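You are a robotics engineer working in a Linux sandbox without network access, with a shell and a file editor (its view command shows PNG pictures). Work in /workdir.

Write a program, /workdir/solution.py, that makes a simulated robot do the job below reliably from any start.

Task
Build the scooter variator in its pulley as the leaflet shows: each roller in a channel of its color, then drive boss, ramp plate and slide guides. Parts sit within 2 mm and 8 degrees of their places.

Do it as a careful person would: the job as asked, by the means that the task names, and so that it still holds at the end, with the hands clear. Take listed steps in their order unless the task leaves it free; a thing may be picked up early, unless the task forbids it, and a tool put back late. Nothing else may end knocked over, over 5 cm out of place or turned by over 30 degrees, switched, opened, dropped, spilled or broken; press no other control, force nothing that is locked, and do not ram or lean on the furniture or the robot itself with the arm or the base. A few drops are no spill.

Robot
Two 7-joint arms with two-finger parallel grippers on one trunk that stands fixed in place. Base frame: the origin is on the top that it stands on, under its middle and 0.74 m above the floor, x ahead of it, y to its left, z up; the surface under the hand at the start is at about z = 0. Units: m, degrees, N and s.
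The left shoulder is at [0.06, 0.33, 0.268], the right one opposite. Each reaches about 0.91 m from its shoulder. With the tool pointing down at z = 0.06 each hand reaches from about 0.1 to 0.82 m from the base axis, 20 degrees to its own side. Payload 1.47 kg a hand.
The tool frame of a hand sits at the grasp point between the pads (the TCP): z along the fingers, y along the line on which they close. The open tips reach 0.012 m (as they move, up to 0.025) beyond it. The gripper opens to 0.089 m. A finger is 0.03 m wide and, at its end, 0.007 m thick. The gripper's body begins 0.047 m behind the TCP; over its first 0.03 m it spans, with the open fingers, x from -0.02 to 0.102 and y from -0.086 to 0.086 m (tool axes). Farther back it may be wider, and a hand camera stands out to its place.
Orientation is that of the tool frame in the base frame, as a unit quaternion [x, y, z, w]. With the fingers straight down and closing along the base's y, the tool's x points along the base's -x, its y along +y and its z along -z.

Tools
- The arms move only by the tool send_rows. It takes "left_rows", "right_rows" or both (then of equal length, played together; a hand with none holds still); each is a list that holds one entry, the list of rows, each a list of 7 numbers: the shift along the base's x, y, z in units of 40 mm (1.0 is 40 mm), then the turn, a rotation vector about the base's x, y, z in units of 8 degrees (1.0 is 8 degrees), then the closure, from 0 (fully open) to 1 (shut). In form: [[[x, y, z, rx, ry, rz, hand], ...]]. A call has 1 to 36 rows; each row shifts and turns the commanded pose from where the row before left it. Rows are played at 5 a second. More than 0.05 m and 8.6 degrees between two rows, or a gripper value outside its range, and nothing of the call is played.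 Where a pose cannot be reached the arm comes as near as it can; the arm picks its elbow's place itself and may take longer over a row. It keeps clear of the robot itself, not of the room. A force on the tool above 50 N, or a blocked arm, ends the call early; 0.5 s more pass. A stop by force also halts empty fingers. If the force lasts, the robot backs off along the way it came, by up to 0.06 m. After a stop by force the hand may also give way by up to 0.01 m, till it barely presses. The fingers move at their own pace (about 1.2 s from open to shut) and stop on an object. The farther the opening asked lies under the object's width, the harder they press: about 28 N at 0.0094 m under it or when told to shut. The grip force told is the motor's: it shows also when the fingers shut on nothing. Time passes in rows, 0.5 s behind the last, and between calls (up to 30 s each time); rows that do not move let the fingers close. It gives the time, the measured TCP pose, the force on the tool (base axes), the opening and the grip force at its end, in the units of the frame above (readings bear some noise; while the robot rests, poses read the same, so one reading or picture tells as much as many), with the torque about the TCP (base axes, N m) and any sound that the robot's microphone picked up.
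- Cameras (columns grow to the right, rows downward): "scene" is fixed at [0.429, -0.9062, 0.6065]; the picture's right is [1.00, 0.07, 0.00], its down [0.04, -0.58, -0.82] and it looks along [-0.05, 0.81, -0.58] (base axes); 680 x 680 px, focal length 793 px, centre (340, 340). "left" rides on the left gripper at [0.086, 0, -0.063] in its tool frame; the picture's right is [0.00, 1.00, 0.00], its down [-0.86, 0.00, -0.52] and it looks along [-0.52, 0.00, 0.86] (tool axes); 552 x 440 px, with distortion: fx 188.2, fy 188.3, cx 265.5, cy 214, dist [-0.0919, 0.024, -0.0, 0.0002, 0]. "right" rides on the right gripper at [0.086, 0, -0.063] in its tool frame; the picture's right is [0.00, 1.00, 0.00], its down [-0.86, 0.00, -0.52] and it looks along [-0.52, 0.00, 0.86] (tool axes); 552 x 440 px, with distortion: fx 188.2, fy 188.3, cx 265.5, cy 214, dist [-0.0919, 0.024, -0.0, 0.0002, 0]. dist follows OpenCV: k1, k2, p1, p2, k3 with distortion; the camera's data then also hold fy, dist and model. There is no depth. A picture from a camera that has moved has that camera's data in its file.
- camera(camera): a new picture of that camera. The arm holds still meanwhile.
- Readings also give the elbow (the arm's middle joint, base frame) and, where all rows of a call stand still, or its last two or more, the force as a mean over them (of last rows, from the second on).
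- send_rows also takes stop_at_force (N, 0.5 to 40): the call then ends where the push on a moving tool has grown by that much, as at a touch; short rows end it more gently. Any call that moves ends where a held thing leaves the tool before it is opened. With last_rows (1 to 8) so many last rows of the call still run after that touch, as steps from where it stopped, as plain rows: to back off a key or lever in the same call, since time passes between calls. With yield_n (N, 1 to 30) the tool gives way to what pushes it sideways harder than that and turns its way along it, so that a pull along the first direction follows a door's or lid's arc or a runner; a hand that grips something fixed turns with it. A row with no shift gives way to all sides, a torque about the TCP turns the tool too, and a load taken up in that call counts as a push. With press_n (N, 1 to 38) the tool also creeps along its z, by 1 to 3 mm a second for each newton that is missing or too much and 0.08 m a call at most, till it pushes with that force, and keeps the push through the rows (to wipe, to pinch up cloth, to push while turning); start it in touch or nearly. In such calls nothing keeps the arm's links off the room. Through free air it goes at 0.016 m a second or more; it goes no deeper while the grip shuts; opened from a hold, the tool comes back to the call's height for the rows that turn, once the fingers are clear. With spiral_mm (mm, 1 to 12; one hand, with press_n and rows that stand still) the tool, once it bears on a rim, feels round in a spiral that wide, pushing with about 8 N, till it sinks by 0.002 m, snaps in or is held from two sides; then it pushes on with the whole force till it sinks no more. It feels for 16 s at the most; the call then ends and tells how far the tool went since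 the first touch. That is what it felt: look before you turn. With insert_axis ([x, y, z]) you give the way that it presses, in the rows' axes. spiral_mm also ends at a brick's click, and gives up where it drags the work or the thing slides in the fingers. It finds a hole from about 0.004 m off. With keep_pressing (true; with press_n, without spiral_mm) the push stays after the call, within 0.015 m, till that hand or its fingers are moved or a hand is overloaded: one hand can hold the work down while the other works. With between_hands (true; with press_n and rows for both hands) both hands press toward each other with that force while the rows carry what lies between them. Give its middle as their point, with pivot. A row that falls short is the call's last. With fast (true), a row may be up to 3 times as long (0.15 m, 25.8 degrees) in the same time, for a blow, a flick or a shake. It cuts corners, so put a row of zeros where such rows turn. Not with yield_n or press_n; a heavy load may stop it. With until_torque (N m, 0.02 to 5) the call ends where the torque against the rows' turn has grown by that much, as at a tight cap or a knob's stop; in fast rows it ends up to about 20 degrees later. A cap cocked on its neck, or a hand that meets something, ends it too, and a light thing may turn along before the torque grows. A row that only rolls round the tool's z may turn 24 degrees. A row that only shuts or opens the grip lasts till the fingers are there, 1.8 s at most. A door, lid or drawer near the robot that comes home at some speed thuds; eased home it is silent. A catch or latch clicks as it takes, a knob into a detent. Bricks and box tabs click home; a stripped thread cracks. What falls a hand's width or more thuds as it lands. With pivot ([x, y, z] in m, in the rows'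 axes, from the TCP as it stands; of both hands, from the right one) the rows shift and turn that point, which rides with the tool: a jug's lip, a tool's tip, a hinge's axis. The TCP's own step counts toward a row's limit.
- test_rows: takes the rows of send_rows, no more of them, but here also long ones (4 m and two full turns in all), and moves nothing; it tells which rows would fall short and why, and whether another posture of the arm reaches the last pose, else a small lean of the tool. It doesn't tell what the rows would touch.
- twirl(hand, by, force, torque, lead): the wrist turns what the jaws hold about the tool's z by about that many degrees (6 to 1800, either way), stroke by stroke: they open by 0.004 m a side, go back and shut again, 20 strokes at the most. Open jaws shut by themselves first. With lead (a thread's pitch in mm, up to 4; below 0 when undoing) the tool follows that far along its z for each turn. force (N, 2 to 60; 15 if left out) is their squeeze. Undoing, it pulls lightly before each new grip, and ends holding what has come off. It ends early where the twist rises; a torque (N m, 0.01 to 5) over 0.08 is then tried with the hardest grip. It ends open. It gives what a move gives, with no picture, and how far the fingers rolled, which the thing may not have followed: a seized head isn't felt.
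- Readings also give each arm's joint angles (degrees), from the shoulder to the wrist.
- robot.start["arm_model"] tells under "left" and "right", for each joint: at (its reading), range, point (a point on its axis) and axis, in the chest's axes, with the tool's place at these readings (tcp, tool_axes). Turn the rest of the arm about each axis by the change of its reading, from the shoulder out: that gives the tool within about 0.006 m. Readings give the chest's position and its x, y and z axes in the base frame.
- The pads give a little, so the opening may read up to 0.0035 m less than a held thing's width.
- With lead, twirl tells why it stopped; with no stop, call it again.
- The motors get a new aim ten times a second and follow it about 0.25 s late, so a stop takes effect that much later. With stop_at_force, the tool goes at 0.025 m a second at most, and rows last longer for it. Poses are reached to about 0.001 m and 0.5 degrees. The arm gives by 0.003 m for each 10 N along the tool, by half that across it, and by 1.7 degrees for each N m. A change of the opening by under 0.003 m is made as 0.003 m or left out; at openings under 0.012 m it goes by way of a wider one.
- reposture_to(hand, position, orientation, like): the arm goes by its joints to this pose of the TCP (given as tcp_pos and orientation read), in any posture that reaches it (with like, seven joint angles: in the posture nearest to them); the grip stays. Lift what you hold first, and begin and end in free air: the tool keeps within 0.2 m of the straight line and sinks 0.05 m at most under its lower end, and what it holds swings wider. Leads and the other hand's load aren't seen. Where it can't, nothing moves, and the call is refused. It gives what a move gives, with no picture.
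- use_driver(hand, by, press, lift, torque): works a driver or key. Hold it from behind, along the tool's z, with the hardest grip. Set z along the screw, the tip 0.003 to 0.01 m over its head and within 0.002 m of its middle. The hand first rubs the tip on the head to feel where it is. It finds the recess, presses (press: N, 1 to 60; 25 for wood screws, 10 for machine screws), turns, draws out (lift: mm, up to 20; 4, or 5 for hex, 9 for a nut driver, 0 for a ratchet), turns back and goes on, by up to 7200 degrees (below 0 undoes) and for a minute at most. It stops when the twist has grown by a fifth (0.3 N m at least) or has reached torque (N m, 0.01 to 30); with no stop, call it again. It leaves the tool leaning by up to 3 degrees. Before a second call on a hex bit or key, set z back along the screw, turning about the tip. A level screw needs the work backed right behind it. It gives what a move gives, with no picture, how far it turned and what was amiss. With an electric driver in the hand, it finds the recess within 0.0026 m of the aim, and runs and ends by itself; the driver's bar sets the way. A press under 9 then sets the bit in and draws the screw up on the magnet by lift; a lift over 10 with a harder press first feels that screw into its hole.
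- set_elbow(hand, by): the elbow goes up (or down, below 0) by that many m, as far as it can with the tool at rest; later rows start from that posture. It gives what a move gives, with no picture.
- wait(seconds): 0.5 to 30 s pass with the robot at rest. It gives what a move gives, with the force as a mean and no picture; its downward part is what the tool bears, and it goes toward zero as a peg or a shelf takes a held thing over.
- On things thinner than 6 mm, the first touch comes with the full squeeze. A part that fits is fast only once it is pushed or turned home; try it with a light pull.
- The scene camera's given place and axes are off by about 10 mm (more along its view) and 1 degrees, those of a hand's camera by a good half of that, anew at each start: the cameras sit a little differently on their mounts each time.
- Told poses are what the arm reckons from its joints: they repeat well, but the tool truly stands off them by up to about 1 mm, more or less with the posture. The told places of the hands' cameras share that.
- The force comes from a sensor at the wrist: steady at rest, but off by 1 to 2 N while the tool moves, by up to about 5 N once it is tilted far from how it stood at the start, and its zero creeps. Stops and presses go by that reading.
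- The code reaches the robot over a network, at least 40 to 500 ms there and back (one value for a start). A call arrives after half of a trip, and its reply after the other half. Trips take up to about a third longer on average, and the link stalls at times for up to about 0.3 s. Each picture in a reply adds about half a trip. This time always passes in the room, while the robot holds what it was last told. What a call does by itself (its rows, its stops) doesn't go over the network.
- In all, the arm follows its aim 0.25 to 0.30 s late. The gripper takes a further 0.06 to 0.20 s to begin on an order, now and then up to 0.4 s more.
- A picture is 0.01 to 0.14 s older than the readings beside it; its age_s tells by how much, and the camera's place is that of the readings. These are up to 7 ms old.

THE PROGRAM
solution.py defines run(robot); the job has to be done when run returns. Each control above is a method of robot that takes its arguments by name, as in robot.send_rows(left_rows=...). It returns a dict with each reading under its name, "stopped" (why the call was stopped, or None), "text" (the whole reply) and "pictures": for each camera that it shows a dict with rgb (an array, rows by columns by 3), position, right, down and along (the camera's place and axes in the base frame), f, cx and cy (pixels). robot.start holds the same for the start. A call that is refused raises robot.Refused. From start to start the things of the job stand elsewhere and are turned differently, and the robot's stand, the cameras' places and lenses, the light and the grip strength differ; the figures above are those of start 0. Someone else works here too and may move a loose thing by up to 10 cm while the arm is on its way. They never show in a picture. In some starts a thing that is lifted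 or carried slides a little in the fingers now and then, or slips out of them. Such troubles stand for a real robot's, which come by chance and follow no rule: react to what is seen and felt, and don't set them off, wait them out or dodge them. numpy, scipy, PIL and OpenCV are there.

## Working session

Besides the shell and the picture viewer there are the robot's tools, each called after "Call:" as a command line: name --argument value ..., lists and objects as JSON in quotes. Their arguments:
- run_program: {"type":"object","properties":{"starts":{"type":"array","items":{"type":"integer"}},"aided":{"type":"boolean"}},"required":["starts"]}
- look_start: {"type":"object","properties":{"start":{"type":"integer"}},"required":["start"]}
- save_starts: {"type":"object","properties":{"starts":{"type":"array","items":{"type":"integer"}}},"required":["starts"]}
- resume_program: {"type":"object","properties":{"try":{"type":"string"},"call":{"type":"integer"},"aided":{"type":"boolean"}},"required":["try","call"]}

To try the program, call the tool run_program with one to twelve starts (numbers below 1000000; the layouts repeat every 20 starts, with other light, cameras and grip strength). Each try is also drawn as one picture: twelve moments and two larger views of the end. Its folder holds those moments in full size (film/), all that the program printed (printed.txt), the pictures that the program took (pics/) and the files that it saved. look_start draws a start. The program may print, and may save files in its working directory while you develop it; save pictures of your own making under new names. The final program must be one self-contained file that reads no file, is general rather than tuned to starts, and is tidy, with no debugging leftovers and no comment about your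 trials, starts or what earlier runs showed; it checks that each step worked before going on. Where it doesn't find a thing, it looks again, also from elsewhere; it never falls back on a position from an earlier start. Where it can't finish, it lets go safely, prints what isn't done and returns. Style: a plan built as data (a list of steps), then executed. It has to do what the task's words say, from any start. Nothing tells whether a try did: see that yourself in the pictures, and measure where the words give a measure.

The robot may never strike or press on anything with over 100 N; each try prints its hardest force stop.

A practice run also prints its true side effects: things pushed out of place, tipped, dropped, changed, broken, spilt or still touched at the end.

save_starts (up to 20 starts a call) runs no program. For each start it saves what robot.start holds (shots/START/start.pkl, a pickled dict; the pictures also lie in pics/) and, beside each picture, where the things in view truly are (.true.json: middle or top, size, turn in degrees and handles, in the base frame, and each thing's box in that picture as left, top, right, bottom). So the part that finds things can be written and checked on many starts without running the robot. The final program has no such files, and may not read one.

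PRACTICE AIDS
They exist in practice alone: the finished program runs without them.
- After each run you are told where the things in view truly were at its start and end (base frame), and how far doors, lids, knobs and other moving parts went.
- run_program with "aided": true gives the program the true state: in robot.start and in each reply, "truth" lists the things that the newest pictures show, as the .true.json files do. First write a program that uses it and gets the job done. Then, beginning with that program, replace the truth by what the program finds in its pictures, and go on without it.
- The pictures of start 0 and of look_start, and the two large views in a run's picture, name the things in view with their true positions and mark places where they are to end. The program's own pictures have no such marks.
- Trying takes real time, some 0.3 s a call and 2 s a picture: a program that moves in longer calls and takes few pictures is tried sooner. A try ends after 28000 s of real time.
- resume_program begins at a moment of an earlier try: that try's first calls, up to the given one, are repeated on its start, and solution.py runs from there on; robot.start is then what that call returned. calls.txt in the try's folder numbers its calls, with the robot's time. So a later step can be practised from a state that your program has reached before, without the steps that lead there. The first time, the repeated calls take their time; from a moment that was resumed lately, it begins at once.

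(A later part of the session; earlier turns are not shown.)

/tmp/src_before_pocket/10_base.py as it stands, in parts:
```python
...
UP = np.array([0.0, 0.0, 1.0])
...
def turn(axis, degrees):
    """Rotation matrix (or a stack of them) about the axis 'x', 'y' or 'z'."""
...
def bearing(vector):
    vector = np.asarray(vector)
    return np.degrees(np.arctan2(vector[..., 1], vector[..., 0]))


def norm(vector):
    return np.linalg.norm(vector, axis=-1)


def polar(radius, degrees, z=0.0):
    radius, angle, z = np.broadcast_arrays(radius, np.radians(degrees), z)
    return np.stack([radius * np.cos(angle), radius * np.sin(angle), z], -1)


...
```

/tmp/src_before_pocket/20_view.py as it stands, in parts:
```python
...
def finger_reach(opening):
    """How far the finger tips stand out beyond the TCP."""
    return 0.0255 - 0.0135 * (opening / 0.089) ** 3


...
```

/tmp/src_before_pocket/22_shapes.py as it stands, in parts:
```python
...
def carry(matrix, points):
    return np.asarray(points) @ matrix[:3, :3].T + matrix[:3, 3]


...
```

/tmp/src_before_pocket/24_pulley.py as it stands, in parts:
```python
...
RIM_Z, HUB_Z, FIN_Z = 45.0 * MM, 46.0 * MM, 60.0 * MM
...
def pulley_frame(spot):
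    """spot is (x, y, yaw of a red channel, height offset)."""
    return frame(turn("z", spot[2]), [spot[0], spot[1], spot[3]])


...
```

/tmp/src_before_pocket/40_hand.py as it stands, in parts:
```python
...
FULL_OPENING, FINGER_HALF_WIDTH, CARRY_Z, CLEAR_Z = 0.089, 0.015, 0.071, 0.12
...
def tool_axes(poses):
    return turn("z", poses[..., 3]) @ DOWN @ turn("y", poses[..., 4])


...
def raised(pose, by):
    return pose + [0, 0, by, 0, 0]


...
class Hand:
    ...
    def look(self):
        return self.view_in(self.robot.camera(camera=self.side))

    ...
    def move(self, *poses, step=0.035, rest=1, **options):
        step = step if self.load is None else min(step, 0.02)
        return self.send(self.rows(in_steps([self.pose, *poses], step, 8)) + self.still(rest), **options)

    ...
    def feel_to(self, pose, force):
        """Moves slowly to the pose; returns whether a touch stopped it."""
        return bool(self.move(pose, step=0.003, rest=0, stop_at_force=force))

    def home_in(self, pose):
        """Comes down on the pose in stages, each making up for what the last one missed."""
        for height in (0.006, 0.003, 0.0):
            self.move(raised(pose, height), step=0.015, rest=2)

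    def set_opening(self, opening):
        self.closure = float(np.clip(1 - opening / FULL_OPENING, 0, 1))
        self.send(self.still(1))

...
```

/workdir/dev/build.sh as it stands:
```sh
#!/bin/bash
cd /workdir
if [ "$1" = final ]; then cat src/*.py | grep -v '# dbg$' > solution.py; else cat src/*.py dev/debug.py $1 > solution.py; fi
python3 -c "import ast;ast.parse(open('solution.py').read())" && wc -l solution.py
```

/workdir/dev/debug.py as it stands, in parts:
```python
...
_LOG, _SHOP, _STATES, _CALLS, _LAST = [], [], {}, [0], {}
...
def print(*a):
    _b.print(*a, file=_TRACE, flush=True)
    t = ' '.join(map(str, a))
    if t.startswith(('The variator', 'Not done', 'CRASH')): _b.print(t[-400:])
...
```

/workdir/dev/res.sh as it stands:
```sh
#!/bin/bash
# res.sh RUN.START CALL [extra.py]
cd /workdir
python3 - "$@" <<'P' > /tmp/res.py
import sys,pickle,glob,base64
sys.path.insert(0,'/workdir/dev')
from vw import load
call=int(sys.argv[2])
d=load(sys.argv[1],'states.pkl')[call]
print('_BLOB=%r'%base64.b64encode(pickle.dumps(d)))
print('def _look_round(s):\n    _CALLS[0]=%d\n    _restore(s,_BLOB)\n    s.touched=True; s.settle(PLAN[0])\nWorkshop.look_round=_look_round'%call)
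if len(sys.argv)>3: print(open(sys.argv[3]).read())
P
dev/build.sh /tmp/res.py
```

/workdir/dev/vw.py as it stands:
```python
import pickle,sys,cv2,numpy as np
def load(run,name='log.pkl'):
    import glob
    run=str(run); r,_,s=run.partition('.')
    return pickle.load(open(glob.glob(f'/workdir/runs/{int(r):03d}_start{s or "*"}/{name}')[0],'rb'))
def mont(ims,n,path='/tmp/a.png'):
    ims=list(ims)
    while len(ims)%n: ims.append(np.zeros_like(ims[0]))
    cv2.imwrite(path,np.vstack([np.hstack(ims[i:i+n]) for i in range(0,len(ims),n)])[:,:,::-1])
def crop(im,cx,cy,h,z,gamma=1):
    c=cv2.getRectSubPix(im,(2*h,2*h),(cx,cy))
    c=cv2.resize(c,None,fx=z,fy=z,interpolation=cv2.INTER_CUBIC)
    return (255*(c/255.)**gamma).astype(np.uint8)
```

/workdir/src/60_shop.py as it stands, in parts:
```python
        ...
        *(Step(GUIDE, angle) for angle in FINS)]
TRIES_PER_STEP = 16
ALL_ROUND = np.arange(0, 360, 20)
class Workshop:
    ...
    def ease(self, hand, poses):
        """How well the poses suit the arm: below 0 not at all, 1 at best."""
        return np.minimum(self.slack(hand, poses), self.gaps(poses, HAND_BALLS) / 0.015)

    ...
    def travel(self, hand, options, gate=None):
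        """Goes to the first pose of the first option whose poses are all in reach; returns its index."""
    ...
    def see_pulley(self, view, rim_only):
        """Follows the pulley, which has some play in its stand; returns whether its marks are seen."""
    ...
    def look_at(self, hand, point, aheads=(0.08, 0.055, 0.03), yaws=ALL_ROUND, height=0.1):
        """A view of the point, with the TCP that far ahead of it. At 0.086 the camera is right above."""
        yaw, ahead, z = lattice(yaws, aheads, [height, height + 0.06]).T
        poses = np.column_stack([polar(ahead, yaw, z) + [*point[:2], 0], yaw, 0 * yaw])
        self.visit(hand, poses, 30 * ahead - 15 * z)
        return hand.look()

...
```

```bash
cd /workdir; cp /tmp/src_before_pocket/* src/; cat > dev/x_sweep.py <<'P'
def _where(s, hand, name, look=True):
    s.look_at(hand, s.pulley, [0.055], ALL_ROUND, 0.11) if look else hand.look()
    T = _LOG[-1]['truth']
    for t in T:
        d = carry(np.linalg.inv(pulley_frame(s.pulley)), t['centre'])
        if t['name'] == name and norm(d[:2]) < 0.15 and not (abs(d[2]-0.0365)<0.001 and norm(d[:2])<0.032): _b.print('AT r %.0f a %.0f z %.0f tilt %s' % (norm(d[:2]) * 1e3, bearing(d), d[2] * 1e3, t['tilt']))
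def _sweep(self, step, part):
    hand = self.hand
    heading = self.pulley[2] + 30 + 60 * round((bearing(part.position[:2] - self.pulley[:2]) - self.pulley[2] - 30) / 60)
    _where(self, hand, part.kind.name, False)
    for k, r1 in enumerate(_ENDS):
        start, end = polar([0.063, r1], heading, RIM_Z + finger_reach(0.0)) + [*self.pulley[:2], 0]
        poses = sorted((np.r_[start, heading + side, 0] for side in (-90, 90)), key=lambda pose: -self.ease(hand, pose))
        hand.set_opening(0.0)
        pose = poses[self.travel(hand, [[raised(pose, 0.03), pose] for pose in poses])]
        hand.home_in(raised(pose, 0.005))
        a = hand.feel_to(raised(pose, -0.003), 2)
        _b.print("DOWN", a, ((hand.pose - pose)[:3] * 1000).round(1), hand.force)
        a = hand.feel_to(np.r_[end[:2], hand.pose[2] + _DZ, pose[3:]], 12)
        _b.print("SWEPT", a, (carry(np.linalg.inv(pulley_frame(self.pulley)), hand.pose[:3]) @ turn("z", heading - self.pulley[2]) * 1000).round(1), hand.force)
        _where(self, hand, part.kind.name, False)
        hand.move(raised(hand.pose, 0.03), step=0.01, rest=3)
        hand.set_opening(FULL_OPENING)
        _where(self, hand, part.kind.name)
        self.see_pulley(hand.look(), False)
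    raise SystemExit
Workshop.clear_away = _sweep
_ENDS, _DZ = (0.04, 0.034), 0.0
P
dev/res.sh 80.182 102 dev/x_sweep.py
```

```text
2202 solution.py
```

Call:
resume_program --try "080_start182" --call 102 --aided true

```text
start 182: the program ran to its end; ended at 177 s after 34 calls; force stops 0; side effects: none; picture: runs/081_start182/film.png
truly, at the start (base frame, m): red roller middle [0.21, 0.414, 0.02], turned -79.0 degrees; yellow roller middle [0.22, 0.363, 0.02], turned -79.0 degrees; red roller middle [0.23, 0.312, 0.02], turned -79.0 degrees; yellow roller middle [0.263, 0.424, 0.02], turned -79.0 degrees; red roller middle [0.273, 0.373, 0.02], turned -79.0 degrees; yellow roller middle [0.283, 0.322, 0.02], turned -79.0 degrees; drive boss middle [0.23, -0.156, 0.025], turned 84.0 degrees; ramp plate middle [0.312, -0.039, 0.01], turned 153.0 degrees; slide guide middle [0.179, 0.133, 0.008], turned 66.0 degrees; slide guide middle [0.199, 0.043, 0.008], turned -18.0 degrees; slide guide middle [0.278, -0.251, 0.008], turned 161.0 degrees; variator pulley middle [0.305, 0.15, 0.035], turned -90.0 degrees; leaflet middle [0.596, 0.228, 0.133], turned -75.0 degrees
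truly, at the end (base frame, m): red roller middle [0.21, 0.414, 0.02], turned -79.0 degrees; yellow roller middle [0.22, 0.363, 0.02], turned -79.0 degrees; red roller middle [0.23, 0.312, 0.02], turned -79.0 degrees; yellow roller middle [0.263, 0.424, 0.02], turned -79.0 degrees; red roller middle [0.348, 0.149, 0.036], turned 178.0 degrees; yellow roller middle [0.283, 0.322, 0.02], turned -79.0 degrees; drive boss middle [0.23, -0.156, 0.025], turned 84.0 degrees; ramp plate middle [0.312, -0.039, 0.01], turned 153.0 degrees; slide guide middle [0.179, 0.133, 0.008], turned 66.0 degrees; slide guide middle [0.199, 0.043, 0.008], turned -18.0 degrees; slide guide middle [0.278, -0.251, 0.008], turned 161.0 degrees; variator pulley middle [0.304, 0.15, 0.035], turned -91.0 degrees; roller rest middle [0.247, 0.367, 0.007], turned -79.0 degrees; leaflet middle [0.596, 0.228, 0.133], turned -75.0 degrees
AT r 44 a -30 z 36 tilt 17
DOWN True [ 0.4 -0.  -0.6] [-0.5  0.3  0.6]
SWEPT False [40.6  0.  71.6] [1.2 0.5 3.5]
AT r 42 a -30 z 37 tilt 20
AT r 42 a -30 z 37 tilt 20
DOWN True [ 0.5 -0.4 -0.6] [-0.7  0.2  0.9]
SWEPT True [50.4  0.1 75.5] [-0.2  0.3  0.1]
AT r 43 a -30 z 36 tilt 28
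AT r 43 a -30 z 36 tilt 28
```

```bash
cd /workdir; head -5 dev/x_sweep.py > dev/x_press.py; cat >> dev/x_press.py <<'P'
def _pinch(self, step, part):
    hand = self.hand
    heading = self.pulley[2] + 30 + 60 * round((bearing(part.position[:2] - self.pulley[:2]) - self.pulley[2] - 30) / 60)
    _where(self, hand, part.kind.name, False)
    for x, op, lean, force in _VARIANTS:
        options = []
        for side in (0, 180):
            pose = np.r_[0, 0, 0, heading + side, lean if side == 0 else -lean]
            axes = tool_axes(pose)
            tip = polar(x, heading, 0.0405) + [*self.pulley[:2], 0]
            pose[:3] = tip - finger_reach(op) * axes[:, 2]
            options.append(pose)
        poses = sorted(options, key=lambda pose: -self.ease(hand, pose))
        hand.set_opening(op)
        pose = poses[self.travel(hand, [[raised(pose, 0.03), pose] for pose in poses])]
        hand.home_in(raised(pose, 0.009))
        a = hand.feel_to(raised(pose, -0.004), 2)
        _b.print("VAR", x, op, lean, force, "DOWN", a, ((hand.pose - pose)[:3] * 1000).round(1), hand.force)
        hand.move(raised(hand.pose, -force * 0.0003), rest=3)
        _b.print("  PRESSED", ((hand.pose - pose)[:3] * 1000).round(1), hand.force)
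        hand.set_opening(0.0)
        _b.print("  SHUT", hand.opening, ((hand.pose - pose)[:3] * 1000).round(1), hand.force)
        _where(self, hand, part.kind.name, False)
        hand.move(raised(hand.pose, 0.012), step=0.003, rest=3)
        _b.print("  UP", hand.opening)
        _where(self, hand, part.kind.name, False)
        if hand.opening > 0.01:
            hand.move(raised(hand.pose, -0.010), step=0.003, rest=3)
            hand.set_opening(hand.opening + 0.006)
        hand.move(raised(hand.pose, 0.03), step=0.01, rest=3)
        hand.set_opening(FULL_OPENING)
        _where(self, hand, part.kind.name)
        self.see_pulley(hand.look(), False)
    raise SystemExit
Workshop.clear_away = _pinch
_VARIANTS = [(0.0355, 0.026, 0, 0), (0.0355, 0.026, 0, 12), (0.0355, 0.026, -7, 12), (0.0355, 0.026, 7, 20)]
P
dev/res.sh 80.182 102 dev/x_press.py
```

```text
2215 solution.py
```

Call:
resume_program --try "080_start182" --call 102 --aided true

```text
start 182: the program ran to its end; ended at 226 s after 78 calls; force stops 0; side effects: none; picture: runs/082_start182/film.png
truly, at the start (base frame, m): red roller middle [0.21, 0.414, 0.02], turned -79.0 degrees; yellow roller middle [0.22, 0.363, 0.02], turned -79.0 degrees; red roller middle [0.23, 0.312, 0.02], turned -79.0 degrees; yellow roller middle [0.263, 0.424, 0.02], turned -79.0 degrees; red roller middle [0.273, 0.373, 0.02], turned -79.0 degrees; yellow roller middle [0.283, 0.322, 0.02], turned -79.0 degrees; drive boss middle [0.23, -0.156, 0.025], turned 84.0 degrees; ramp plate middle [0.312, -0.039, 0.01], turned 153.0 degrees; slide guide middle [0.179, 0.133, 0.008], turned 66.0 degrees; slide guide middle [0.199, 0.043, 0.008], turned -18.0 degrees; slide guide middle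 [0.278, -0.251, 0.008], turned 161.0 degrees; variator pulley middle [0.305, 0.15, 0.035], turned -90.0 degrees; leaflet middle [0.596, 0.228, 0.133], turned -75.0 degrees
truly, at the end (base frame, m): red roller middle [0.21, 0.414, 0.02], turned -79.0 degrees; yellow roller middle [0.22, 0.363, 0.02], turned -79.0 degrees; red roller middle [0.23, 0.312, 0.02], turned -79.0 degrees; yellow roller middle [0.263, 0.424, 0.02], turned -79.0 degrees; red roller middle [0.348, 0.151, 0.037], turned 177.0 degrees; yellow roller middle [0.283, 0.322, 0.02], turned -79.0 degrees; drive boss middle [0.23, -0.156, 0.025], turned 84.0 degrees; ramp plate middle [0.312, -0.039, 0.01], turned 153.0 degrees; slide guide middle [0.179, 0.133, 0.008], turned 66.0 degrees; slide guide middle [0.199, 0.043, 0.008], turned -18.0 degrees; slide guide middle [0.278, -0.251, 0.008], turned 161.0 degrees; variator pulley middle [0.305, 0.151, 0.035], turned -89.0 degrees; roller rest middle [0.247, 0.367, 0.007], turned -79.0 degrees; leaflet middle [0.596, 0.228, 0.133], turned -75.0 degrees
VAR 0.0355 0.026 0 0 DOWN True [ 0.  -0.1  0.6] [-0.6 -0.1  0.7]
  PRESSED [ 0.  -0.1  0.7] [-0.2 -0.2  0. ]
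  SHUT 0.0 [ 2.1 -1.8  5.1] [-0.1 -0.1  1.1]
  UP 0.0
VAR 0.0355 0.026 0 12 DOWN True [-0.3  0.1  0.7] [-0.7  0.2  0.1]
  PRESSED [0.2 0.1 0.1] [-1.8  1.8  5.4]
  SHUT 0.006 [ 2.9 -3.3  4.9] [-1.7 -4.4 13.9]
  UP 0.0
VAR 0.0355 0.026 -7 12 DOWN True [0.8 0.2 0.4] [-0.4  0.2  1. ]
  PRESSED [ 0.6 -0.1 -0.4] [-0.4  0.5  4.9]
  SHUT 0.0 [ 2.7 -3.4  3.8] [-1.3  0.3  2.8]
  UP 0.0
VAR 0.0355 0.026 7 20 DOWN True [ 0.2 -0.1  3.7] [-0.5  0.3 -0.2]
  PRESSED [ 2.  -0.2  2.4] [-2.   2.4  9.1]
  SHUT 0.0 [ 4.9 -2.8  6.2] [0.4 1.  1.1]
  UP 0.0
```

```bash
cd /workdir; sed -i 's/^TRIES_PER_STEP = 16/TRIES_PER_STEP = 24/' src/60_shop.py; grep -n "1.1 \* swing\|wedged\|0.058, a\|0.0585, a" src/60_shop.py; grep -n "state at call" runs/080_start176/trace.txt | head -8; echo 'PLAN[:] = PLAN[:6]' > /tmp/x.py; dev/res.sh 80.176 $(grep "state at call" runs/080_start176/trace.txt | sed -n 2p | sed 's/.*call \([0-9]*\),.*/\1/') /tmp/x.py;  grep "state at call" runs/080_start176/trace.txt | sed -n 2p
```

```text
49:        relief = [(0, 0, 0.06, 0.0405), (0, 0, 0.02, HUB_Z), *((0.0585, a, 0.002, RIM_Z) for a in range(0, 360, 5)),
216:            if agreeing >= 16 and abs(spot[2] - self.pulley[2]) < 1.1 * swing:
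440:        """Takes a roller that is wedged in a channel: from the hub, one finger draws it out against the other."""
602:        wedged = part.kind.shape == "roller" and 0.02 < outward < 0.04 and abs(aside) < 0.007 and z > 0.039
603:        if wedged and len(part.refused) % 3:
5:    [state at call 4, cpu 2, rss 168]
33:    [state at call 61, cpu 13, rss 287]
52:    [state at call 94, cpu 19, rss 289]
82:    [state at call 133, cpu 25, rss 289]
99:    [state at call 164, cpu 30, rss 289]
115:    [state at call 194, cpu 35, rss 289]
134:    [state at call 225, cpu 40, rss 289]
157:    [state at call 263, cpu 47, rss 303]
2175 solution.py
    [state at call 61, cpu 13, rss 287]
```

Call:
resume_program --try "080_start176" --call 61 --aided true

```text
start 176: the program ran to its end; ended at 433 s after 238 calls; force stops 0; side effects: none; picture: runs/083_start176/film.png
truly, at the start (base frame, m): red roller middle [0.114, -0.082, 0.02], turned -66.0 degrees; yellow roller middle [0.136, -0.129, 0.02], turned -66.0 degrees; red roller middle [0.157, -0.177, 0.02], turned -66.0 degrees; yellow roller middle [0.164, -0.06, 0.02], turned -66.0 degrees; red roller middle [0.185, -0.107, 0.02], turned -66.0 degrees; yellow roller middle [0.206, -0.155, 0.02], turned -66.0 degrees; drive boss middle [0.488, -0.675, 0.025], turned -176.0 degrees; ramp plate middle [0.489, -0.41, 0.01], turned 128.0 degrees; slide guide middle [0.217, -0.38, 0.008], turned 33.0 degrees; slide guide middle [0.633, -0.332, 0.008], turned 172.0 degrees; slide guide middle [0.633, -0.465, 0.008], turned -128.0 degrees; leaflet middle [0.461, -0.1, 0.133], turned -48.0 degrees; variator pulley middle [0.357, -0.279, 0.035], turned -45.0 degrees; roller rest middle [0.161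, -0.119, 0.007], turned -66.0 degrees
truly, at the end (base frame, m): red roller middle [0.329, -0.287, 0.036], turned -164.0 degrees; yellow roller middle [0.385, -0.272, 0.036], turned -165.0 degrees; red roller middle [0.378, -0.3, 0.036], turned 136.0 degrees; yellow roller middle [0.336, -0.26, 0.036], turned 136.0 degrees; red roller middle [0.364, -0.252, 0.036], turned -104.0 degrees; yellow roller middle [0.35, -0.308, 0.036], turned -104.0 degrees; drive boss middle [0.488, -0.675, 0.025], turned -176.0 degrees; ramp plate middle [0.489, -0.41, 0.01], turned 128.0 degrees; slide guide middle [0.217, -0.38, 0.008], turned 33.0 degrees; slide guide middle [0.633, -0.332, 0.008], turned 172.0 degrees; slide guide middle [0.633, -0.465, 0.008], turned -128.0 degrees; leaflet middle [0.461, -0.1, 0.133], turned -48.0 degrees
The variator is built.
```

```bash
cd /workdir; grep -E "astray|scooped|stray grasp|gripped|roller\?|examined|: the|: no|Giving|set down" runs/083_start176/trace.txt | cut -c1-170 | head -30
```

```text
    roller? [ 1.    1.    0.02 18.86]
    astray red roller [29.5  0.1 41. ]
    roller? [ 1.    1.    0.3  19.37]
    astray red roller [29.2  0.3 41. ]
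    examined [ 366.7 -251.2   49.1] 1.2 [ 364.7 -251.4   40.2] -16.5 up [ 0. -1.  0.] 0.219
    scooped 0.0151 [0.6 0.8 1.1] [0.2 1.  2.9]
    set down [ 0.39  -0.43   0.039 90.     0.   ] [ 0.6 -0.  -1.9]
    examined [ 391.3 -430.5   11.1] 0.0 [ 391.5 -429.6    8.1] 89.5 up [ 0. -1.  0.] 0.07
    gripped 0.0149 [ 0.5 -0.2  0.1] [0.2 0.3 0. ]
    examined [114.7 -81.6  21. ] 0.1 [114.9 -82.   18.8] 114.1 up [ 0. -1.  0.] 0.02
    gripped 0.0151 [-0.  -0.1 -0.5] [0.3 0.4 0.1]
    examined [ 157.3 -176.1   22.1] 0.2 [ 157.3 -176.7   19. ] 114.3 up [ 0. -1.  0.] 0.014
    gripped 0.0151 [-0.1 -0.7  0. ] [ 0.7  0.8 -0.1]
    examined [164.2 -60.2  19.9] 0.1 [164.3 -60.   19.9] 113.8 up [ 0. -1.  0.] 0.068
    gripped 0.0149 [-0.2 -0.5  0.1] [0.3 0.6 0.1]
    examined [ 206.9 -155.4   19.8] 0.4 [ 207.  -155.2   20.4] 112.4 up [ 0. -1.  0.] 0.052
    gripped 0.0149 [ 0.6  0.6 -0.4] [0.5 0.4 0.2]
    examined [ 136.1 -129.    19.9] 0.2 [ 136.  -129.3   19.8] 114.0 up [ 0. -1.  0.] 0.051
    gripped 0.0151 [-0.5 -0.4 -0. ] [0.8 0.5 0.1]
```

```bash
cd /workdir; cat dev/build.sh; dev/build.sh final; awk 'length>120' solution.py; grep -n "dbg\|truth\|open(" solution.py; python3 -m pyflakes solution.py 2>&1 | head; cp solution.py dev/final_084.py
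```

```text
#!/bin/bash
cd /workdir
if [ "$1" = final ]; then cat src/*.py | grep -v '# dbg$' > solution.py; else cat src/*.py dev/debug.py $1 > solution.py; fi
python3 -c "import ast;ast.parse(open('solution.py').read())" && wc -l solution.py
2050 solution.py
python3.13: No module named pyflakes
```

Call:
run_program --starts '[220,221,222,223,224,225,226,227,228,229]'

```text
start 220: the program ran to its end; ended at 670 s after 496 calls; force stops 0; side effects: none; picture: runs/084_start220/film.png
truly, at the start (base frame, m): red roller middle [0.218, 0.021, 0.02], turned -48.0 degrees; yellow roller middle [0.253, -0.018, 0.02], turned -48.0 degrees; red roller middle [0.288, -0.056, 0.02], turned -48.0 degrees; yellow roller middle [0.258, 0.057, 0.02], turned -48.0 degrees; red roller middle [0.293, 0.019, 0.02], turned -48.0 degrees; yellow roller middle [0.328, -0.02, 0.02], turned -48.0 degrees; drive boss middle [0.48, -0.143, 0.025], turned 144.0 degrees; ramp plate middle [0.562, -0.293, 0.01], turned -159.0 degrees; slide guide middle [0.22, -0.14, 0.008], turned 153.0 degrees; slide guide middle [0.261, -0.301, 0.008], turned 139.0 degrees; slide guide middle [0.463, -0.434, 0.008], turned -175.0 degrees; variator pulley middle [0.357, -0.209, 0.035], turned -45.0 degrees; leaflet middle [0.622, -0.009, 0.133], turned -44.0 degrees; roller rest middle [0.273, 0.0, 0.007], turned -48.0 degrees
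truly, at the end (base frame, m): drive boss middle [0.357, -0.208, 0.041], turned 129.0 degrees; ramp plate middle [0.358, -0.208, 0.055], turned -165.0 degrees; slide guide middle [0.325, -0.241, 0.056], turned -135.0 degrees; slide guide middle [0.402, -0.22, 0.056], turned -14.0 degrees; slide guide middle [0.345, -0.164, 0.056], turned 105.0 degrees
ramp plate: the ramp plate slipped out of the fingers
The variator is built.

start 221: the program ran to its end; ended at 679 s after 485 calls; force stops 0; side effects: none; picture: runs/084_start221/film.png
truly, at the start (base frame, m): red roller middle [0.284, 0.388, 0.02], turned -81.0 degrees; yellow roller middle [0.293, 0.336, 0.02], turned -81.0 degrees; red roller middle [0.301, 0.285, 0.02], turned -81.0 degrees; yellow roller middle [0.337, 0.396, 0.02], turned -81.0 degrees; red roller middle [0.346, 0.345, 0.02], turned -81.0 degrees; yellow roller middle [0.354, 0.294, 0.02], turned -81.0 degrees; drive boss middle [0.194, 0.342, 0.025], turned 83.0 degrees; ramp plate middle [0.201, -0.089, 0.01], turned -13.0 degrees; slide guide middle [0.332, -0.052, 0.008], turned -63.0 degrees; slide guide middle [0.109, 0.11, 0.008], turned -12.0 degrees; slide guide middle [0.311, -0.246, 0.008], turned 101.0 degrees; leaflet middle [0.578, 0.161, 0.133], turned -101.0 degrees; variator pulley middle [0.255, 0.15, 0.035], turned -90.0 degrees; roller rest middle [0.319, 0.34, 0.007], turned -81.0 degrees
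truly, at the end (base frame, m): drive boss middle [0.255, 0.151, 0.041], turned -38.0 degrees; ramp plate middle [0.254, 0.151, 0.055], turned 31.0 degrees; slide guide middle [0.277, 0.19, 0.056], turned 60.0 degrees; slide guide middle [0.278, 0.112, 0.056], turned -60.0 degrees; slide guide middle [0.208, 0.151, 0.056], turned -180.0 degrees
The variator is built.

start 222: the program ran to its end; ended at 730 s after 481 calls; force stops 0; side effects: none; picture: runs/084_start222/film.png
truly, at the start (base frame, m): red roller middle [0.21, 0.414, 0.02], turned -79.0 degrees; yellow roller middle [0.22, 0.363, 0.02], turned -79.0 degrees; red roller middle [0.23, 0.312, 0.02], turned -79.0 degrees; yellow roller middle [0.263, 0.424, 0.02], turned -79.0 degrees; red roller middle [0.273, 0.373, 0.02], turned -79.0 degrees; yellow roller middle [0.283, 0.322, 0.02], turned -79.0 degrees; drive boss middle [0.23, -0.156, 0.025], turned 84.0 degrees; ramp plate middle [0.312, -0.039, 0.01], turned 153.0 degrees; slide guide middle [0.179, 0.133, 0.008], turned 66.0 degrees; slide guide middle [0.199, 0.043, 0.008], turned -18.0 degrees; slide guide middle [0.278, -0.251, 0.008], turned 161.0 degrees; leaflet middle [0.596, 0.228, 0.133], turned -75.0 degrees; variator pulley middle [0.305, 0.15, 0.035], turned -90.0 degrees
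truly, at the end (base frame, m): drive boss middle [0.306, 0.15, 0.041], turned 113.0 degrees; ramp plate middle [0.306, 0.149, 0.055], turned 150.0 degrees; slide guide middle [0.259, 0.15, 0.056], turned 180.0 degrees; slide guide middle [0.329, 0.189, 0.056], turned 60.0 degrees; slide guide middle [0.329, 0.11, 0.056], turned -62.0 degrees
The variator is built.

start 223: the program ran to its end; ended at 814 s after 489 calls; force stops 0; side effects: none; picture: runs/084_start223/film.png
truly, at the start (base frame, m): red roller middle [0.301, 0.407, 0.02], turned -124.0 degrees; yellow roller middle [0.271, 0.364, 0.02], turned -124.0 degrees; red roller middle [0.242, 0.321, 0.02], turned -124.0 degrees; yellow roller middle [0.345, 0.376, 0.02], turned -124.0 degrees; red roller middle [0.316, 0.333, 0.02], turned -124.0 degrees; yellow roller middle [0.287, 0.29, 0.02], turned -124.0 degrees; drive boss middle [0.136, 0.172, 0.025], turned -111.0 degrees; ramp plate middle [0.293, -0.032, 0.01], turned 76.0 degrees; slide guide middle [0.198, -0.203, 0.008], turned 44.0 degrees; slide guide middle [0.273, -0.13, 0.008], turned -86.0 degrees; slide guide middle [0.149, 0.089, 0.008], turned 92.0 degrees; roller rest middle [0.293, 0.348, 0.007], turned -124.0 degrees; leaflet middle [0.561, 0.18, 0.133], turned -108.0 degrees; variator pulley middle [0.255, 0.15, 0.035], turned -90.0 degrees
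truly, at the end (base frame, m): drive boss middle [0.255, 0.149, 0.041], turned -82.0 degrees; ramp plate middle [0.255, 0.149, 0.055], turned 149.0 degrees; slide guide middle [0.277, 0.109, 0.056], turned -61.0 degrees; slide guide middle [0.209, 0.15, 0.056], turned 179.0 degrees; slide guide middle [0.278, 0.189, 0.056], turned 59.0 degrees
The variator is built.

start 224: the program ran to its end; ended at 872 s after 603 calls; force stops 0; side effects: none; picture: runs/084_start224/film.png
truly, at the start (base frame, m): red roller middle [0.196, 0.397, 0.02], turned -73.0 degrees; yellow roller middle [0.211, 0.348, 0.02], turned -73.0 degrees; red roller middle [0.227, 0.298, 0.02], turned -73.0 degrees; yellow roller middle [0.247, 0.413, 0.02], turned -73.0 degrees; red roller middle [0.263, 0.364, 0.02], turned -73.0 degrees; yellow roller middle [0.278, 0.314, 0.02], turned -73.0 degrees; drive boss middle [0.215, -0.177, 0.025], turned 13.0 degrees; slide guide middle [0.422, 0.237, 0.008], turned -110.0 degrees; slide guide middle [0.233, -0.003, 0.008], turned 24.0 degrees; leaflet middle [0.584, 0.168, 0.133], turned -97.0 degrees; variator pulley middle [0.255, 0.15, 0.035], turned -90.0 degrees; roller rest middle [0.237, 0.355, 0.007], turned -73.0 degrees
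truly, at the end (base frame, m): yellow roller middle [0.28, 0.134, 0.036], turned 146.0 degrees; red roller middle [0.281, 0.163, 0.036], turned -153.0 degrees; yellow roller middle [0.257, 0.179, 0.036], turned -93.0 degrees; drive boss middle [0.255, 0.15, 0.041], turned 41.0 degrees; ramp plate middle [0.255, 0.15, 0.055], turned 148.0 degrees; slide guide middle [0.277, 0.109, 0.056], turned -62.0 degrees; slide guide middle [0.209, 0.152, 0.056], turned 178.0 degrees; slide guide middle [0.28, 0.189, 0.056], turned 59.0 degrees
yellow roller at 180 degrees: the yellow roller slipped out of the fingers
yellow roller at 300 degrees: the yellow roller slipped out of the fingers
The variator is built.

start 225: the program ran to its end; ended at 627 s after 453 calls; force stops 0; side effects: none; picture: runs/084_start225/film.png
truly, at the start (base frame, m): red roller middle [0.141, -0.056, 0.02], turned -41.0 degrees; yellow roller middle [0.18, -0.091, 0.02], turned -41.0 degrees; red roller middle [0.219, -0.125, 0.02], turned -41.0 degrees; yellow roller middle [0.177, -0.016, 0.02], turned -41.0 degrees; red roller middle [0.216, -0.05, 0.02], turned -41.0 degrees; yellow roller middle [0.254, -0.085, 0.02], turned -41.0 degrees; drive boss middle [0.275, -0.273, 0.025], turned 54.0 degrees; ramp plate middle [0.416, -0.412, 0.01], turned 43.0 degrees; slide guide middle [0.496, -0.246, 0.008], turned -96.0 degrees; slide guide middle [0.247, -0.173, 0.008], turned -42.0 degrees; slide guide middle [0.473, -0.198, 0.008], turned -79.0 degrees; leaflet middle [0.539, -0.024, 0.133], turned -38.0 degrees; variator pulley middle [0.357, -0.209, 0.035], turned -45.0 degrees; roller rest middle [0.198, -0.071, 0.007], turned -41.0 degrees
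truly, at the end (base frame, m): yellow roller middle [0.338, -0.187, 0.036], turned -48.0 degrees; red roller middle [0.33, -0.214, 0.036], turned -168.0 degrees; yellow roller middle [0.386, -0.202, 0.036], turned 12.0 degrees; drive boss middle [0.358, -0.208, 0.041], turned 64.0 degrees; ramp plate middle [0.358, -0.208, 0.055], turned 71.0 degrees; slide guide middle [0.401, -0.223, 0.056], turned -19.0 degrees; slide guide middle [0.323, -0.239, 0.056], turned -139.0 degrees; slide guide middle [0.349, -0.163, 0.056], turned 102.0 degrees
The variator is built.

start 226: the program ran to its end; ended at 1208 s after 662 calls; force stops 0; side effects: none; picture: runs/084_start226/film.png
truly, at the start (base frame, m): red roller middle [0.225, 0.348, 0.02], turned -87.0 degrees; yellow roller middle [0.227, 0.296, 0.02], turned -87.0 degrees; red roller middle [0.23, 0.244, 0.02], turned -87.0 degrees; yellow roller middle [0.279, 0.35, 0.02], turned -87.0 degrees; red roller middle [0.281, 0.299, 0.02], turned -87.0 degrees; yellow roller middle [0.284, 0.247, 0.02], turned -87.0 degrees; drive boss middle [0.091, 0.163, 0.025], turned 152.0 degrees; ramp plate middle [0.27, -0.165, 0.01], turned 91.0 degrees; slide guide middle [0.316, -0.046, 0.008], turned 146.0 degrees; slide guide middle [0.342, 0.102, 0.008], turned -87.0 degrees; slide guide middle [0.098, 0.028, 0.008], turned -52.0 degrees; leaflet middle [0.528, 0.024, 0.133], turned -81.0 degrees; roller rest middle [0.254, 0.297, 0.007], turned -87.0 degrees; variator pulley middle [0.205, 0.1, 0.035], turned -90.0 degrees
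truly, at the end (base frame, m): red roller middle [0.202, 0.071, 0.036], turned -94.0 degrees; yellow roller middle [0.179, 0.087, 0.036], turned -154.0 degrees; red roller middle [0.231, 0.112, 0.036], turned -154.0 degrees; red roller middle [0.18, 0.116, 0.036], turned 146.0 degrees; yellow roller middle [0.206, 0.129, 0.036], turned -94.0 degrees; drive boss middle [0.205, 0.1, 0.041], turned 148.0 degrees; ramp plate middle [0.205, 0.1, 0.055], turned 146.0 degrees; slide guide middle [0.231, 0.138, 0.056], turned 56.0 degrees; slide guide middle [0.158, 0.103, 0.056], turned 176.0 degrees; slide guide middle [0.225, 0.058, 0.056], turned -65.0 degrees
yellow roller at 180 degrees: the yellow roller slipped out of the fingers
yellow roller at 180 degrees: the yellow roller slipped out of the fingers
yellow roller at 300 degrees: the yellow roller slipped out of the fingers
The variator is built.

start 227: the program ran to its end; ended at 861 s after 533 calls; force stops 0; side effects: none; picture: runs/084_start227/film.png
truly, at the start (base frame, m): red roller middle [0.46, 0.454, 0.02], turned -103.0 degrees; yellow roller middle [0.448, 0.403, 0.02], turned -103.0 degrees; red roller middle [0.436, 0.353, 0.02], turned -103.0 degrees; yellow roller middle [0.512, 0.441, 0.02], turned -103.0 degrees; red roller middle [0.5, 0.391, 0.02], turned -103.0 degrees; yellow roller middle [0.488, 0.34, 0.02], turned -103.0 degrees; drive boss middle [0.115, -0.122, 0.025], turned -38.0 degrees; ramp plate middle [0.29, 0.049, 0.01], turned 109.0 degrees; slide guide middle [0.169, -0.053, 0.008], turned 8.0 degrees; slide guide middle [0.165, 0.142, 0.008], turned 131.0 degrees; slide guide middle [0.164, 0.19, 0.008], turned -104.0 degrees; leaflet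 middle [0.489, -0.048, 0.133], turned -133.0 degrees; roller rest middle [0.474, 0.396, 0.007], turned -103.0 degrees; variator pulley middle [0.357, 0.209, 0.035], turned -135.0 degrees
truly, at the end (base frame, m): drive boss middle [0.356, 0.209, 0.041], turned 34.0 degrees; ramp plate middle [0.356, 0.209, 0.055], turned 105.0 degrees; slide guide middle [0.323, 0.241, 0.056], turned 135.0 degrees; slide guide middle [0.344, 0.164, 0.056], turned -104.0 degrees; slide guide middle [0.401, 0.221, 0.056], turned 15.0 degrees
yellow roller at 180 degrees: the yellow roller slipped out of the fingers
yellow roller at 180 degrees: the yellow roller slipped out of the fingers
slide guide at 150 degrees: the slide guide is not where it was seen
The variator is built.

start 228: the program ran to its end; ended at 988 s after 700 calls; force stops 0; side effects: none; picture: runs/084_start228/film.png
truly, at the start (base frame, m): red roller middle [0.432, 0.569, 0.02], turned -114.0 degrees; yellow roller middle [0.411, 0.521, 0.02], turned -114.0 degrees; red roller middle [0.39, 0.474, 0.02], turned -114.0 degrees; yellow roller middle [0.481, 0.547, 0.02], turned -114.0 degrees; red roller middle [0.461, 0.5, 0.02], turned -114.0 degrees; yellow roller middle [0.44, 0.452, 0.02], turned -114.0 degrees; drive boss middle [0.121, -0.037, 0.025], turned 113.0 degrees; ramp plate middle [0.212, 0.133, 0.01], turned -27.0 degrees; slide guide middle [0.11, 0.064, 0.008], turned 84.0 degrees; slide guide middle [0.171, 0.388, 0.008], turned 73.0 degrees; slide guide middle [0.392, 0.13, 0.008], turned -49.0 degrees; leaflet middle [0.509, 0.013, 0.133], turned -135.0 degrees; roller rest middle [0.436, 0.51, 0.007], turned -114.0 degrees; variator pulley middle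 [0.357, 0.279, 0.035], turned -135.0 degrees
truly, at the end (base frame, m): drive boss middle [0.357, 0.279, 0.041], turned -175.0 degrees; ramp plate middle [0.358, 0.279, 0.055], turned -17.0 degrees; slide guide middle [0.344, 0.235, 0.056], turned -107.0 degrees; slide guide middle [0.402, 0.289, 0.056], turned 14.0 degrees; slide guide middle [0.326, 0.313, 0.056], turned 133.0 degrees; leaflet middle [0.509, 0.013, 0.133], turned -135.0 degrees; belt cleaner can middle [0.255, -0.396, 0.095], turned -121.0 degrees
red roller at 0 degrees: the red roller has moved
The variator is built.

start 229: the program ran to its end; ended at 743 s after 511 calls; force stops 0; side effects: none; picture: runs/084_start229/film.png
truly, at the start (base frame, m): red roller middle [0.429, 0.445, 0.02], turned -126.0 degrees; yellow roller middle [0.398, 0.403, 0.02], turned -126.0 degrees; red roller middle [0.368, 0.361, 0.02], turned -126.0 degrees; yellow roller middle [0.472, 0.413, 0.02], turned -126.0 degrees; red roller middle [0.442, 0.371, 0.02], turned -126.0 degrees; yellow roller middle [0.411, 0.329, 0.02], turned -126.0 degrees; drive boss middle [0.56, 0.19, 0.025], turned -136.0 degrees; ramp plate middle [0.202, 0.057, 0.01], turned 17.0 degrees; slide guide middle [0.474, 0.138, 0.008], turned 32.0 degrees; slide guide middle [0.065, 0.119, 0.008], turned 97.0 degrees; slide guide middle [0.321, -0.002, 0.008], turned -58.0 degrees; leaflet middle [0.636, 0.021, 0.133], turned -146.0 degrees; variator pulley middle [0.357, 0.209, 0.035], turned -135.0 degrees; roller rest middle [0.42, 0.386, 0.007], turned -126.0 degrees
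truly, at the end (base frame, m): drive boss middle [0.356, 0.209, 0.041], turned -150.0 degrees; ramp plate middle [0.356, 0.209, 0.055], turned 105.0 degrees; slide guide middle [0.345, 0.164, 0.056], turned -104.0 degrees; slide guide middle [0.401, 0.221, 0.056], turned 16.0 degrees; slide guide middle [0.323, 0.241, 0.056], turned 135.0 degrees
The variator is built.
```

```bash
cd /workdir; cat dev/verify.py | head -50; python3 dev/verify.py 84 12,0.255,0.1 13,0.357,-0.279 14,0.255,0.1 15,0.255,0.15 16,0.357,-0.279 17,0.205,0.1 18,0.205,0.1 19,0.357,0.209; ls runs/084_start226; head -5 runs/084_start226/calls.txt; grep -c . runs/084_start226/calls.txt; grep -n -i "left the tool" runs/084_start22[467]/calls.txt | cut -c1-250
```

```text
"""usage: verify.py RUN  -> /tmp/verify_RUN.png: pulley before the plate and at the end, per start"""
import sys, glob, json, importlib.util as u, numpy as np, cv2
from PIL import Image
s=u.spec_from_file_location('solution','/workdir/dev/final_074.py'); m=u.module_from_spec(s); sys.modules['solution']=m; s.loader.exec_module(m)
PUL={0:(.357,-.209),1:(.255,.15),2:(.305,.15),3:(.255,.15),4:(.255,.15),5:(.357,-.209),6:(.205,.1),7:(.357,.209),8:(.357,.279),9:(.357,.209),10:(.305,.15),11:(.205,.15)}
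for a in sys.argv[2:]:
    k,x,y=a.split(','); PUL[int(k)]=(float(x),float(y))
tiles=[]
for d in sorted(glob.glob(f'/workdir/runs/{sys.argv[1]}_start*')):
    st=int(d.split('start')[1]); c=np.array(PUL[st%20]); before=end=None
    for j in sorted(glob.glob(d+'/pics/*t.json'),key=lambda p:int(p.split('/')[-1].split('_')[0])):
        p=json.load(open(j)); p={k:(np.array(v) if isinstance(v,list) else v) for k,v in p.items()}
        if np.linalg.norm(p['position'][:2]-c)>0.045 or not 0.16<p['position'][2]<0.24: continue
        p['rgb']=np.array(Image.open(j[:-4]+'png').convert('RGB'))
        v=m.View(p,np.zeros(6),None,None)
        g=np.nanmean(v.sample(v.looks['gold'],m.ring(0.036,0.054,36)+[*c,0]))
        t=np.linspace(-0.075,0.075,250); pts=m.lattice(t,t,[0.045]).reshape(250,250,3)+[*c,0]
        px=v.project(pts).astype(np.float32); im=cv2.remap(p['rgb'],px[...,0],px[...,1],cv2.INTER_CUBIC)
        im=np.clip(im*(200/np.percentile(im,97)),0,255).astype(np.uint8)
        cv2.putText(im,f"{st} #{j.split('/')[-1].split('_')[0]}",(2,14),0,0.5,(255,255,255),1)
        if g>0.6: end=im
        else: before=im
    z=np.zeros((250,250,3),np.uint8)
    tiles.append(np.hstack([z if before is None else before, z if end is None else end]))
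while len(tiles)%3: tiles.append(np.zeros_like(tiles[0]))
Image.fromarray(np.vstack([np.hstack(tiles[i:i+3]) for i in range(0,len(tiles),3)])).save(f'/tmp/verify_{sys.argv[1]}.png')
calls.txt
film
film.png
pics
printed.txt
solution.py
1 2.2 s send_rows
2 2.8 s camera
3 5.4 s send_rows
4 5.8 s camera
5 7.9 s test_rows
662Traceback (most recent call last):
  File "/workdir/dev/verify.py", line 26, in <module>
    Image.fromarray(np.vstack([np.hstack(tiles[i:i+3]) for i in range(0,len(tiles),3)])).save(f'/tmp/verify_{sys.argv[1]}.png')
                    ~~~~~~~~~^^^^^^^^^^^^^^^^^^^^^^^^^^^^^^^^^^^^^^^^^^^^^^^^^^^^^^^^^^
    return _nx.concatenate(arrs, 0, dtype=dtype, casting=casting)
           ~~~~~~~~~~~~~~~^^^^^^^^^^^^^^^^^^^^^^^^^^^^^^^^^^^^^^^
ValueError: need at least one array to concatenate
```

View /tmp/verify_84.png

```text
The path /tmp/verify_84.png does not exist. Please provide a valid path.
```

```bash
cd /workdir && cmp solution.py dev/final_084.py && echo same; python3 dev/verify.py 084 12,0.255,0.1 13,0.357,-0.279 14,0.255,0.1 15,0.255,0.15 16,0.357,-0.279 17,0.205,0.1 18,0.205,0.1 19,0.357,0.209; cat dev/verify.py
```

```text
same
"""usage: verify.py RUN  -> /tmp/verify_RUN.png: pulley before the plate and at the end, per start"""
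import sys, glob, json, importlib.util as u, numpy as np, cv2
from PIL import Image
s=u.spec_from_file_location('solution','/workdir/dev/final_074.py'); m=u.module_from_spec(s); sys.modules['solution']=m; s.loader.exec_module(m)
PUL={0:(.357,-.209),1:(.255,.15),2:(.305,.15),3:(.255,.15),4:(.255,.15),5:(.357,-.209),6:(.205,.1),7:(.357,.209),8:(.357,.279),9:(.357,.209),10:(.305,.15),11:(.205,.15)}
for a in sys.argv[2:]:
    k,x,y=a.split(','); PUL[int(k)]=(float(x),float(y))
tiles=[]
for d in sorted(glob.glob(f'/workdir/runs/{sys.argv[1]}_start*')):
    st=int(d.split('start')[1]); c=np.array(PUL[st%20]); before=end=None
    for j in sorted(glob.glob(d+'/pics/*t.json'),key=lambda p:int(p.split('/')[-1].split('_')[0])):
        p=json.load(open(j)); p={k:(np.array(v) if isinstance(v,list) else v) for k,v in p.items()}
        if np.linalg.norm(p['position'][:2]-c)>0.045 or not 0.16<p['position'][2]<0.24: continue
        p['rgb']=np.array(Image.open(j[:-4]+'png').convert('RGB'))
        v=m.View(p,np.zeros(6),None,None)
        g=np.nanmean(v.sample(v.looks['gold'],m.ring(0.036,0.054,36)+[*c,0]))
        t=np.linspace(-0.075,0.075,250); pts=m.lattice(t,t,[0.045]).reshape(250,250,3)+[*c,0]
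        px=v.project(pts).astype(np.float32); im=cv2.remap(p['rgb'],px[...,0],px[...,1],cv2.INTER_CUBIC)
        im=np.clip(im*(200/np.percentile(im,97)),0,255).astype(np.uint8)
        cv2.putText(im,f"{st} #{j.split('/')[-1].split('_')[0]}",(2,14),0,0.5,(255,255,255),1)
        if g>0.6: end=im
        else: before=im
    z=np.zeros((250,250,3),np.uint8)
    tiles.append(np.hstack([z if before is None else before, z if end is None else end]))
while len(tiles)%3: tiles.append(np.zeros_like(tiles[0]))
Image.fromarray(np.vstack([np.hstack(tiles[i:i+3]) for i in range(0,len(tiles),3)])).save(f'/tmp/verify_{sys.argv[1]}.png')
```

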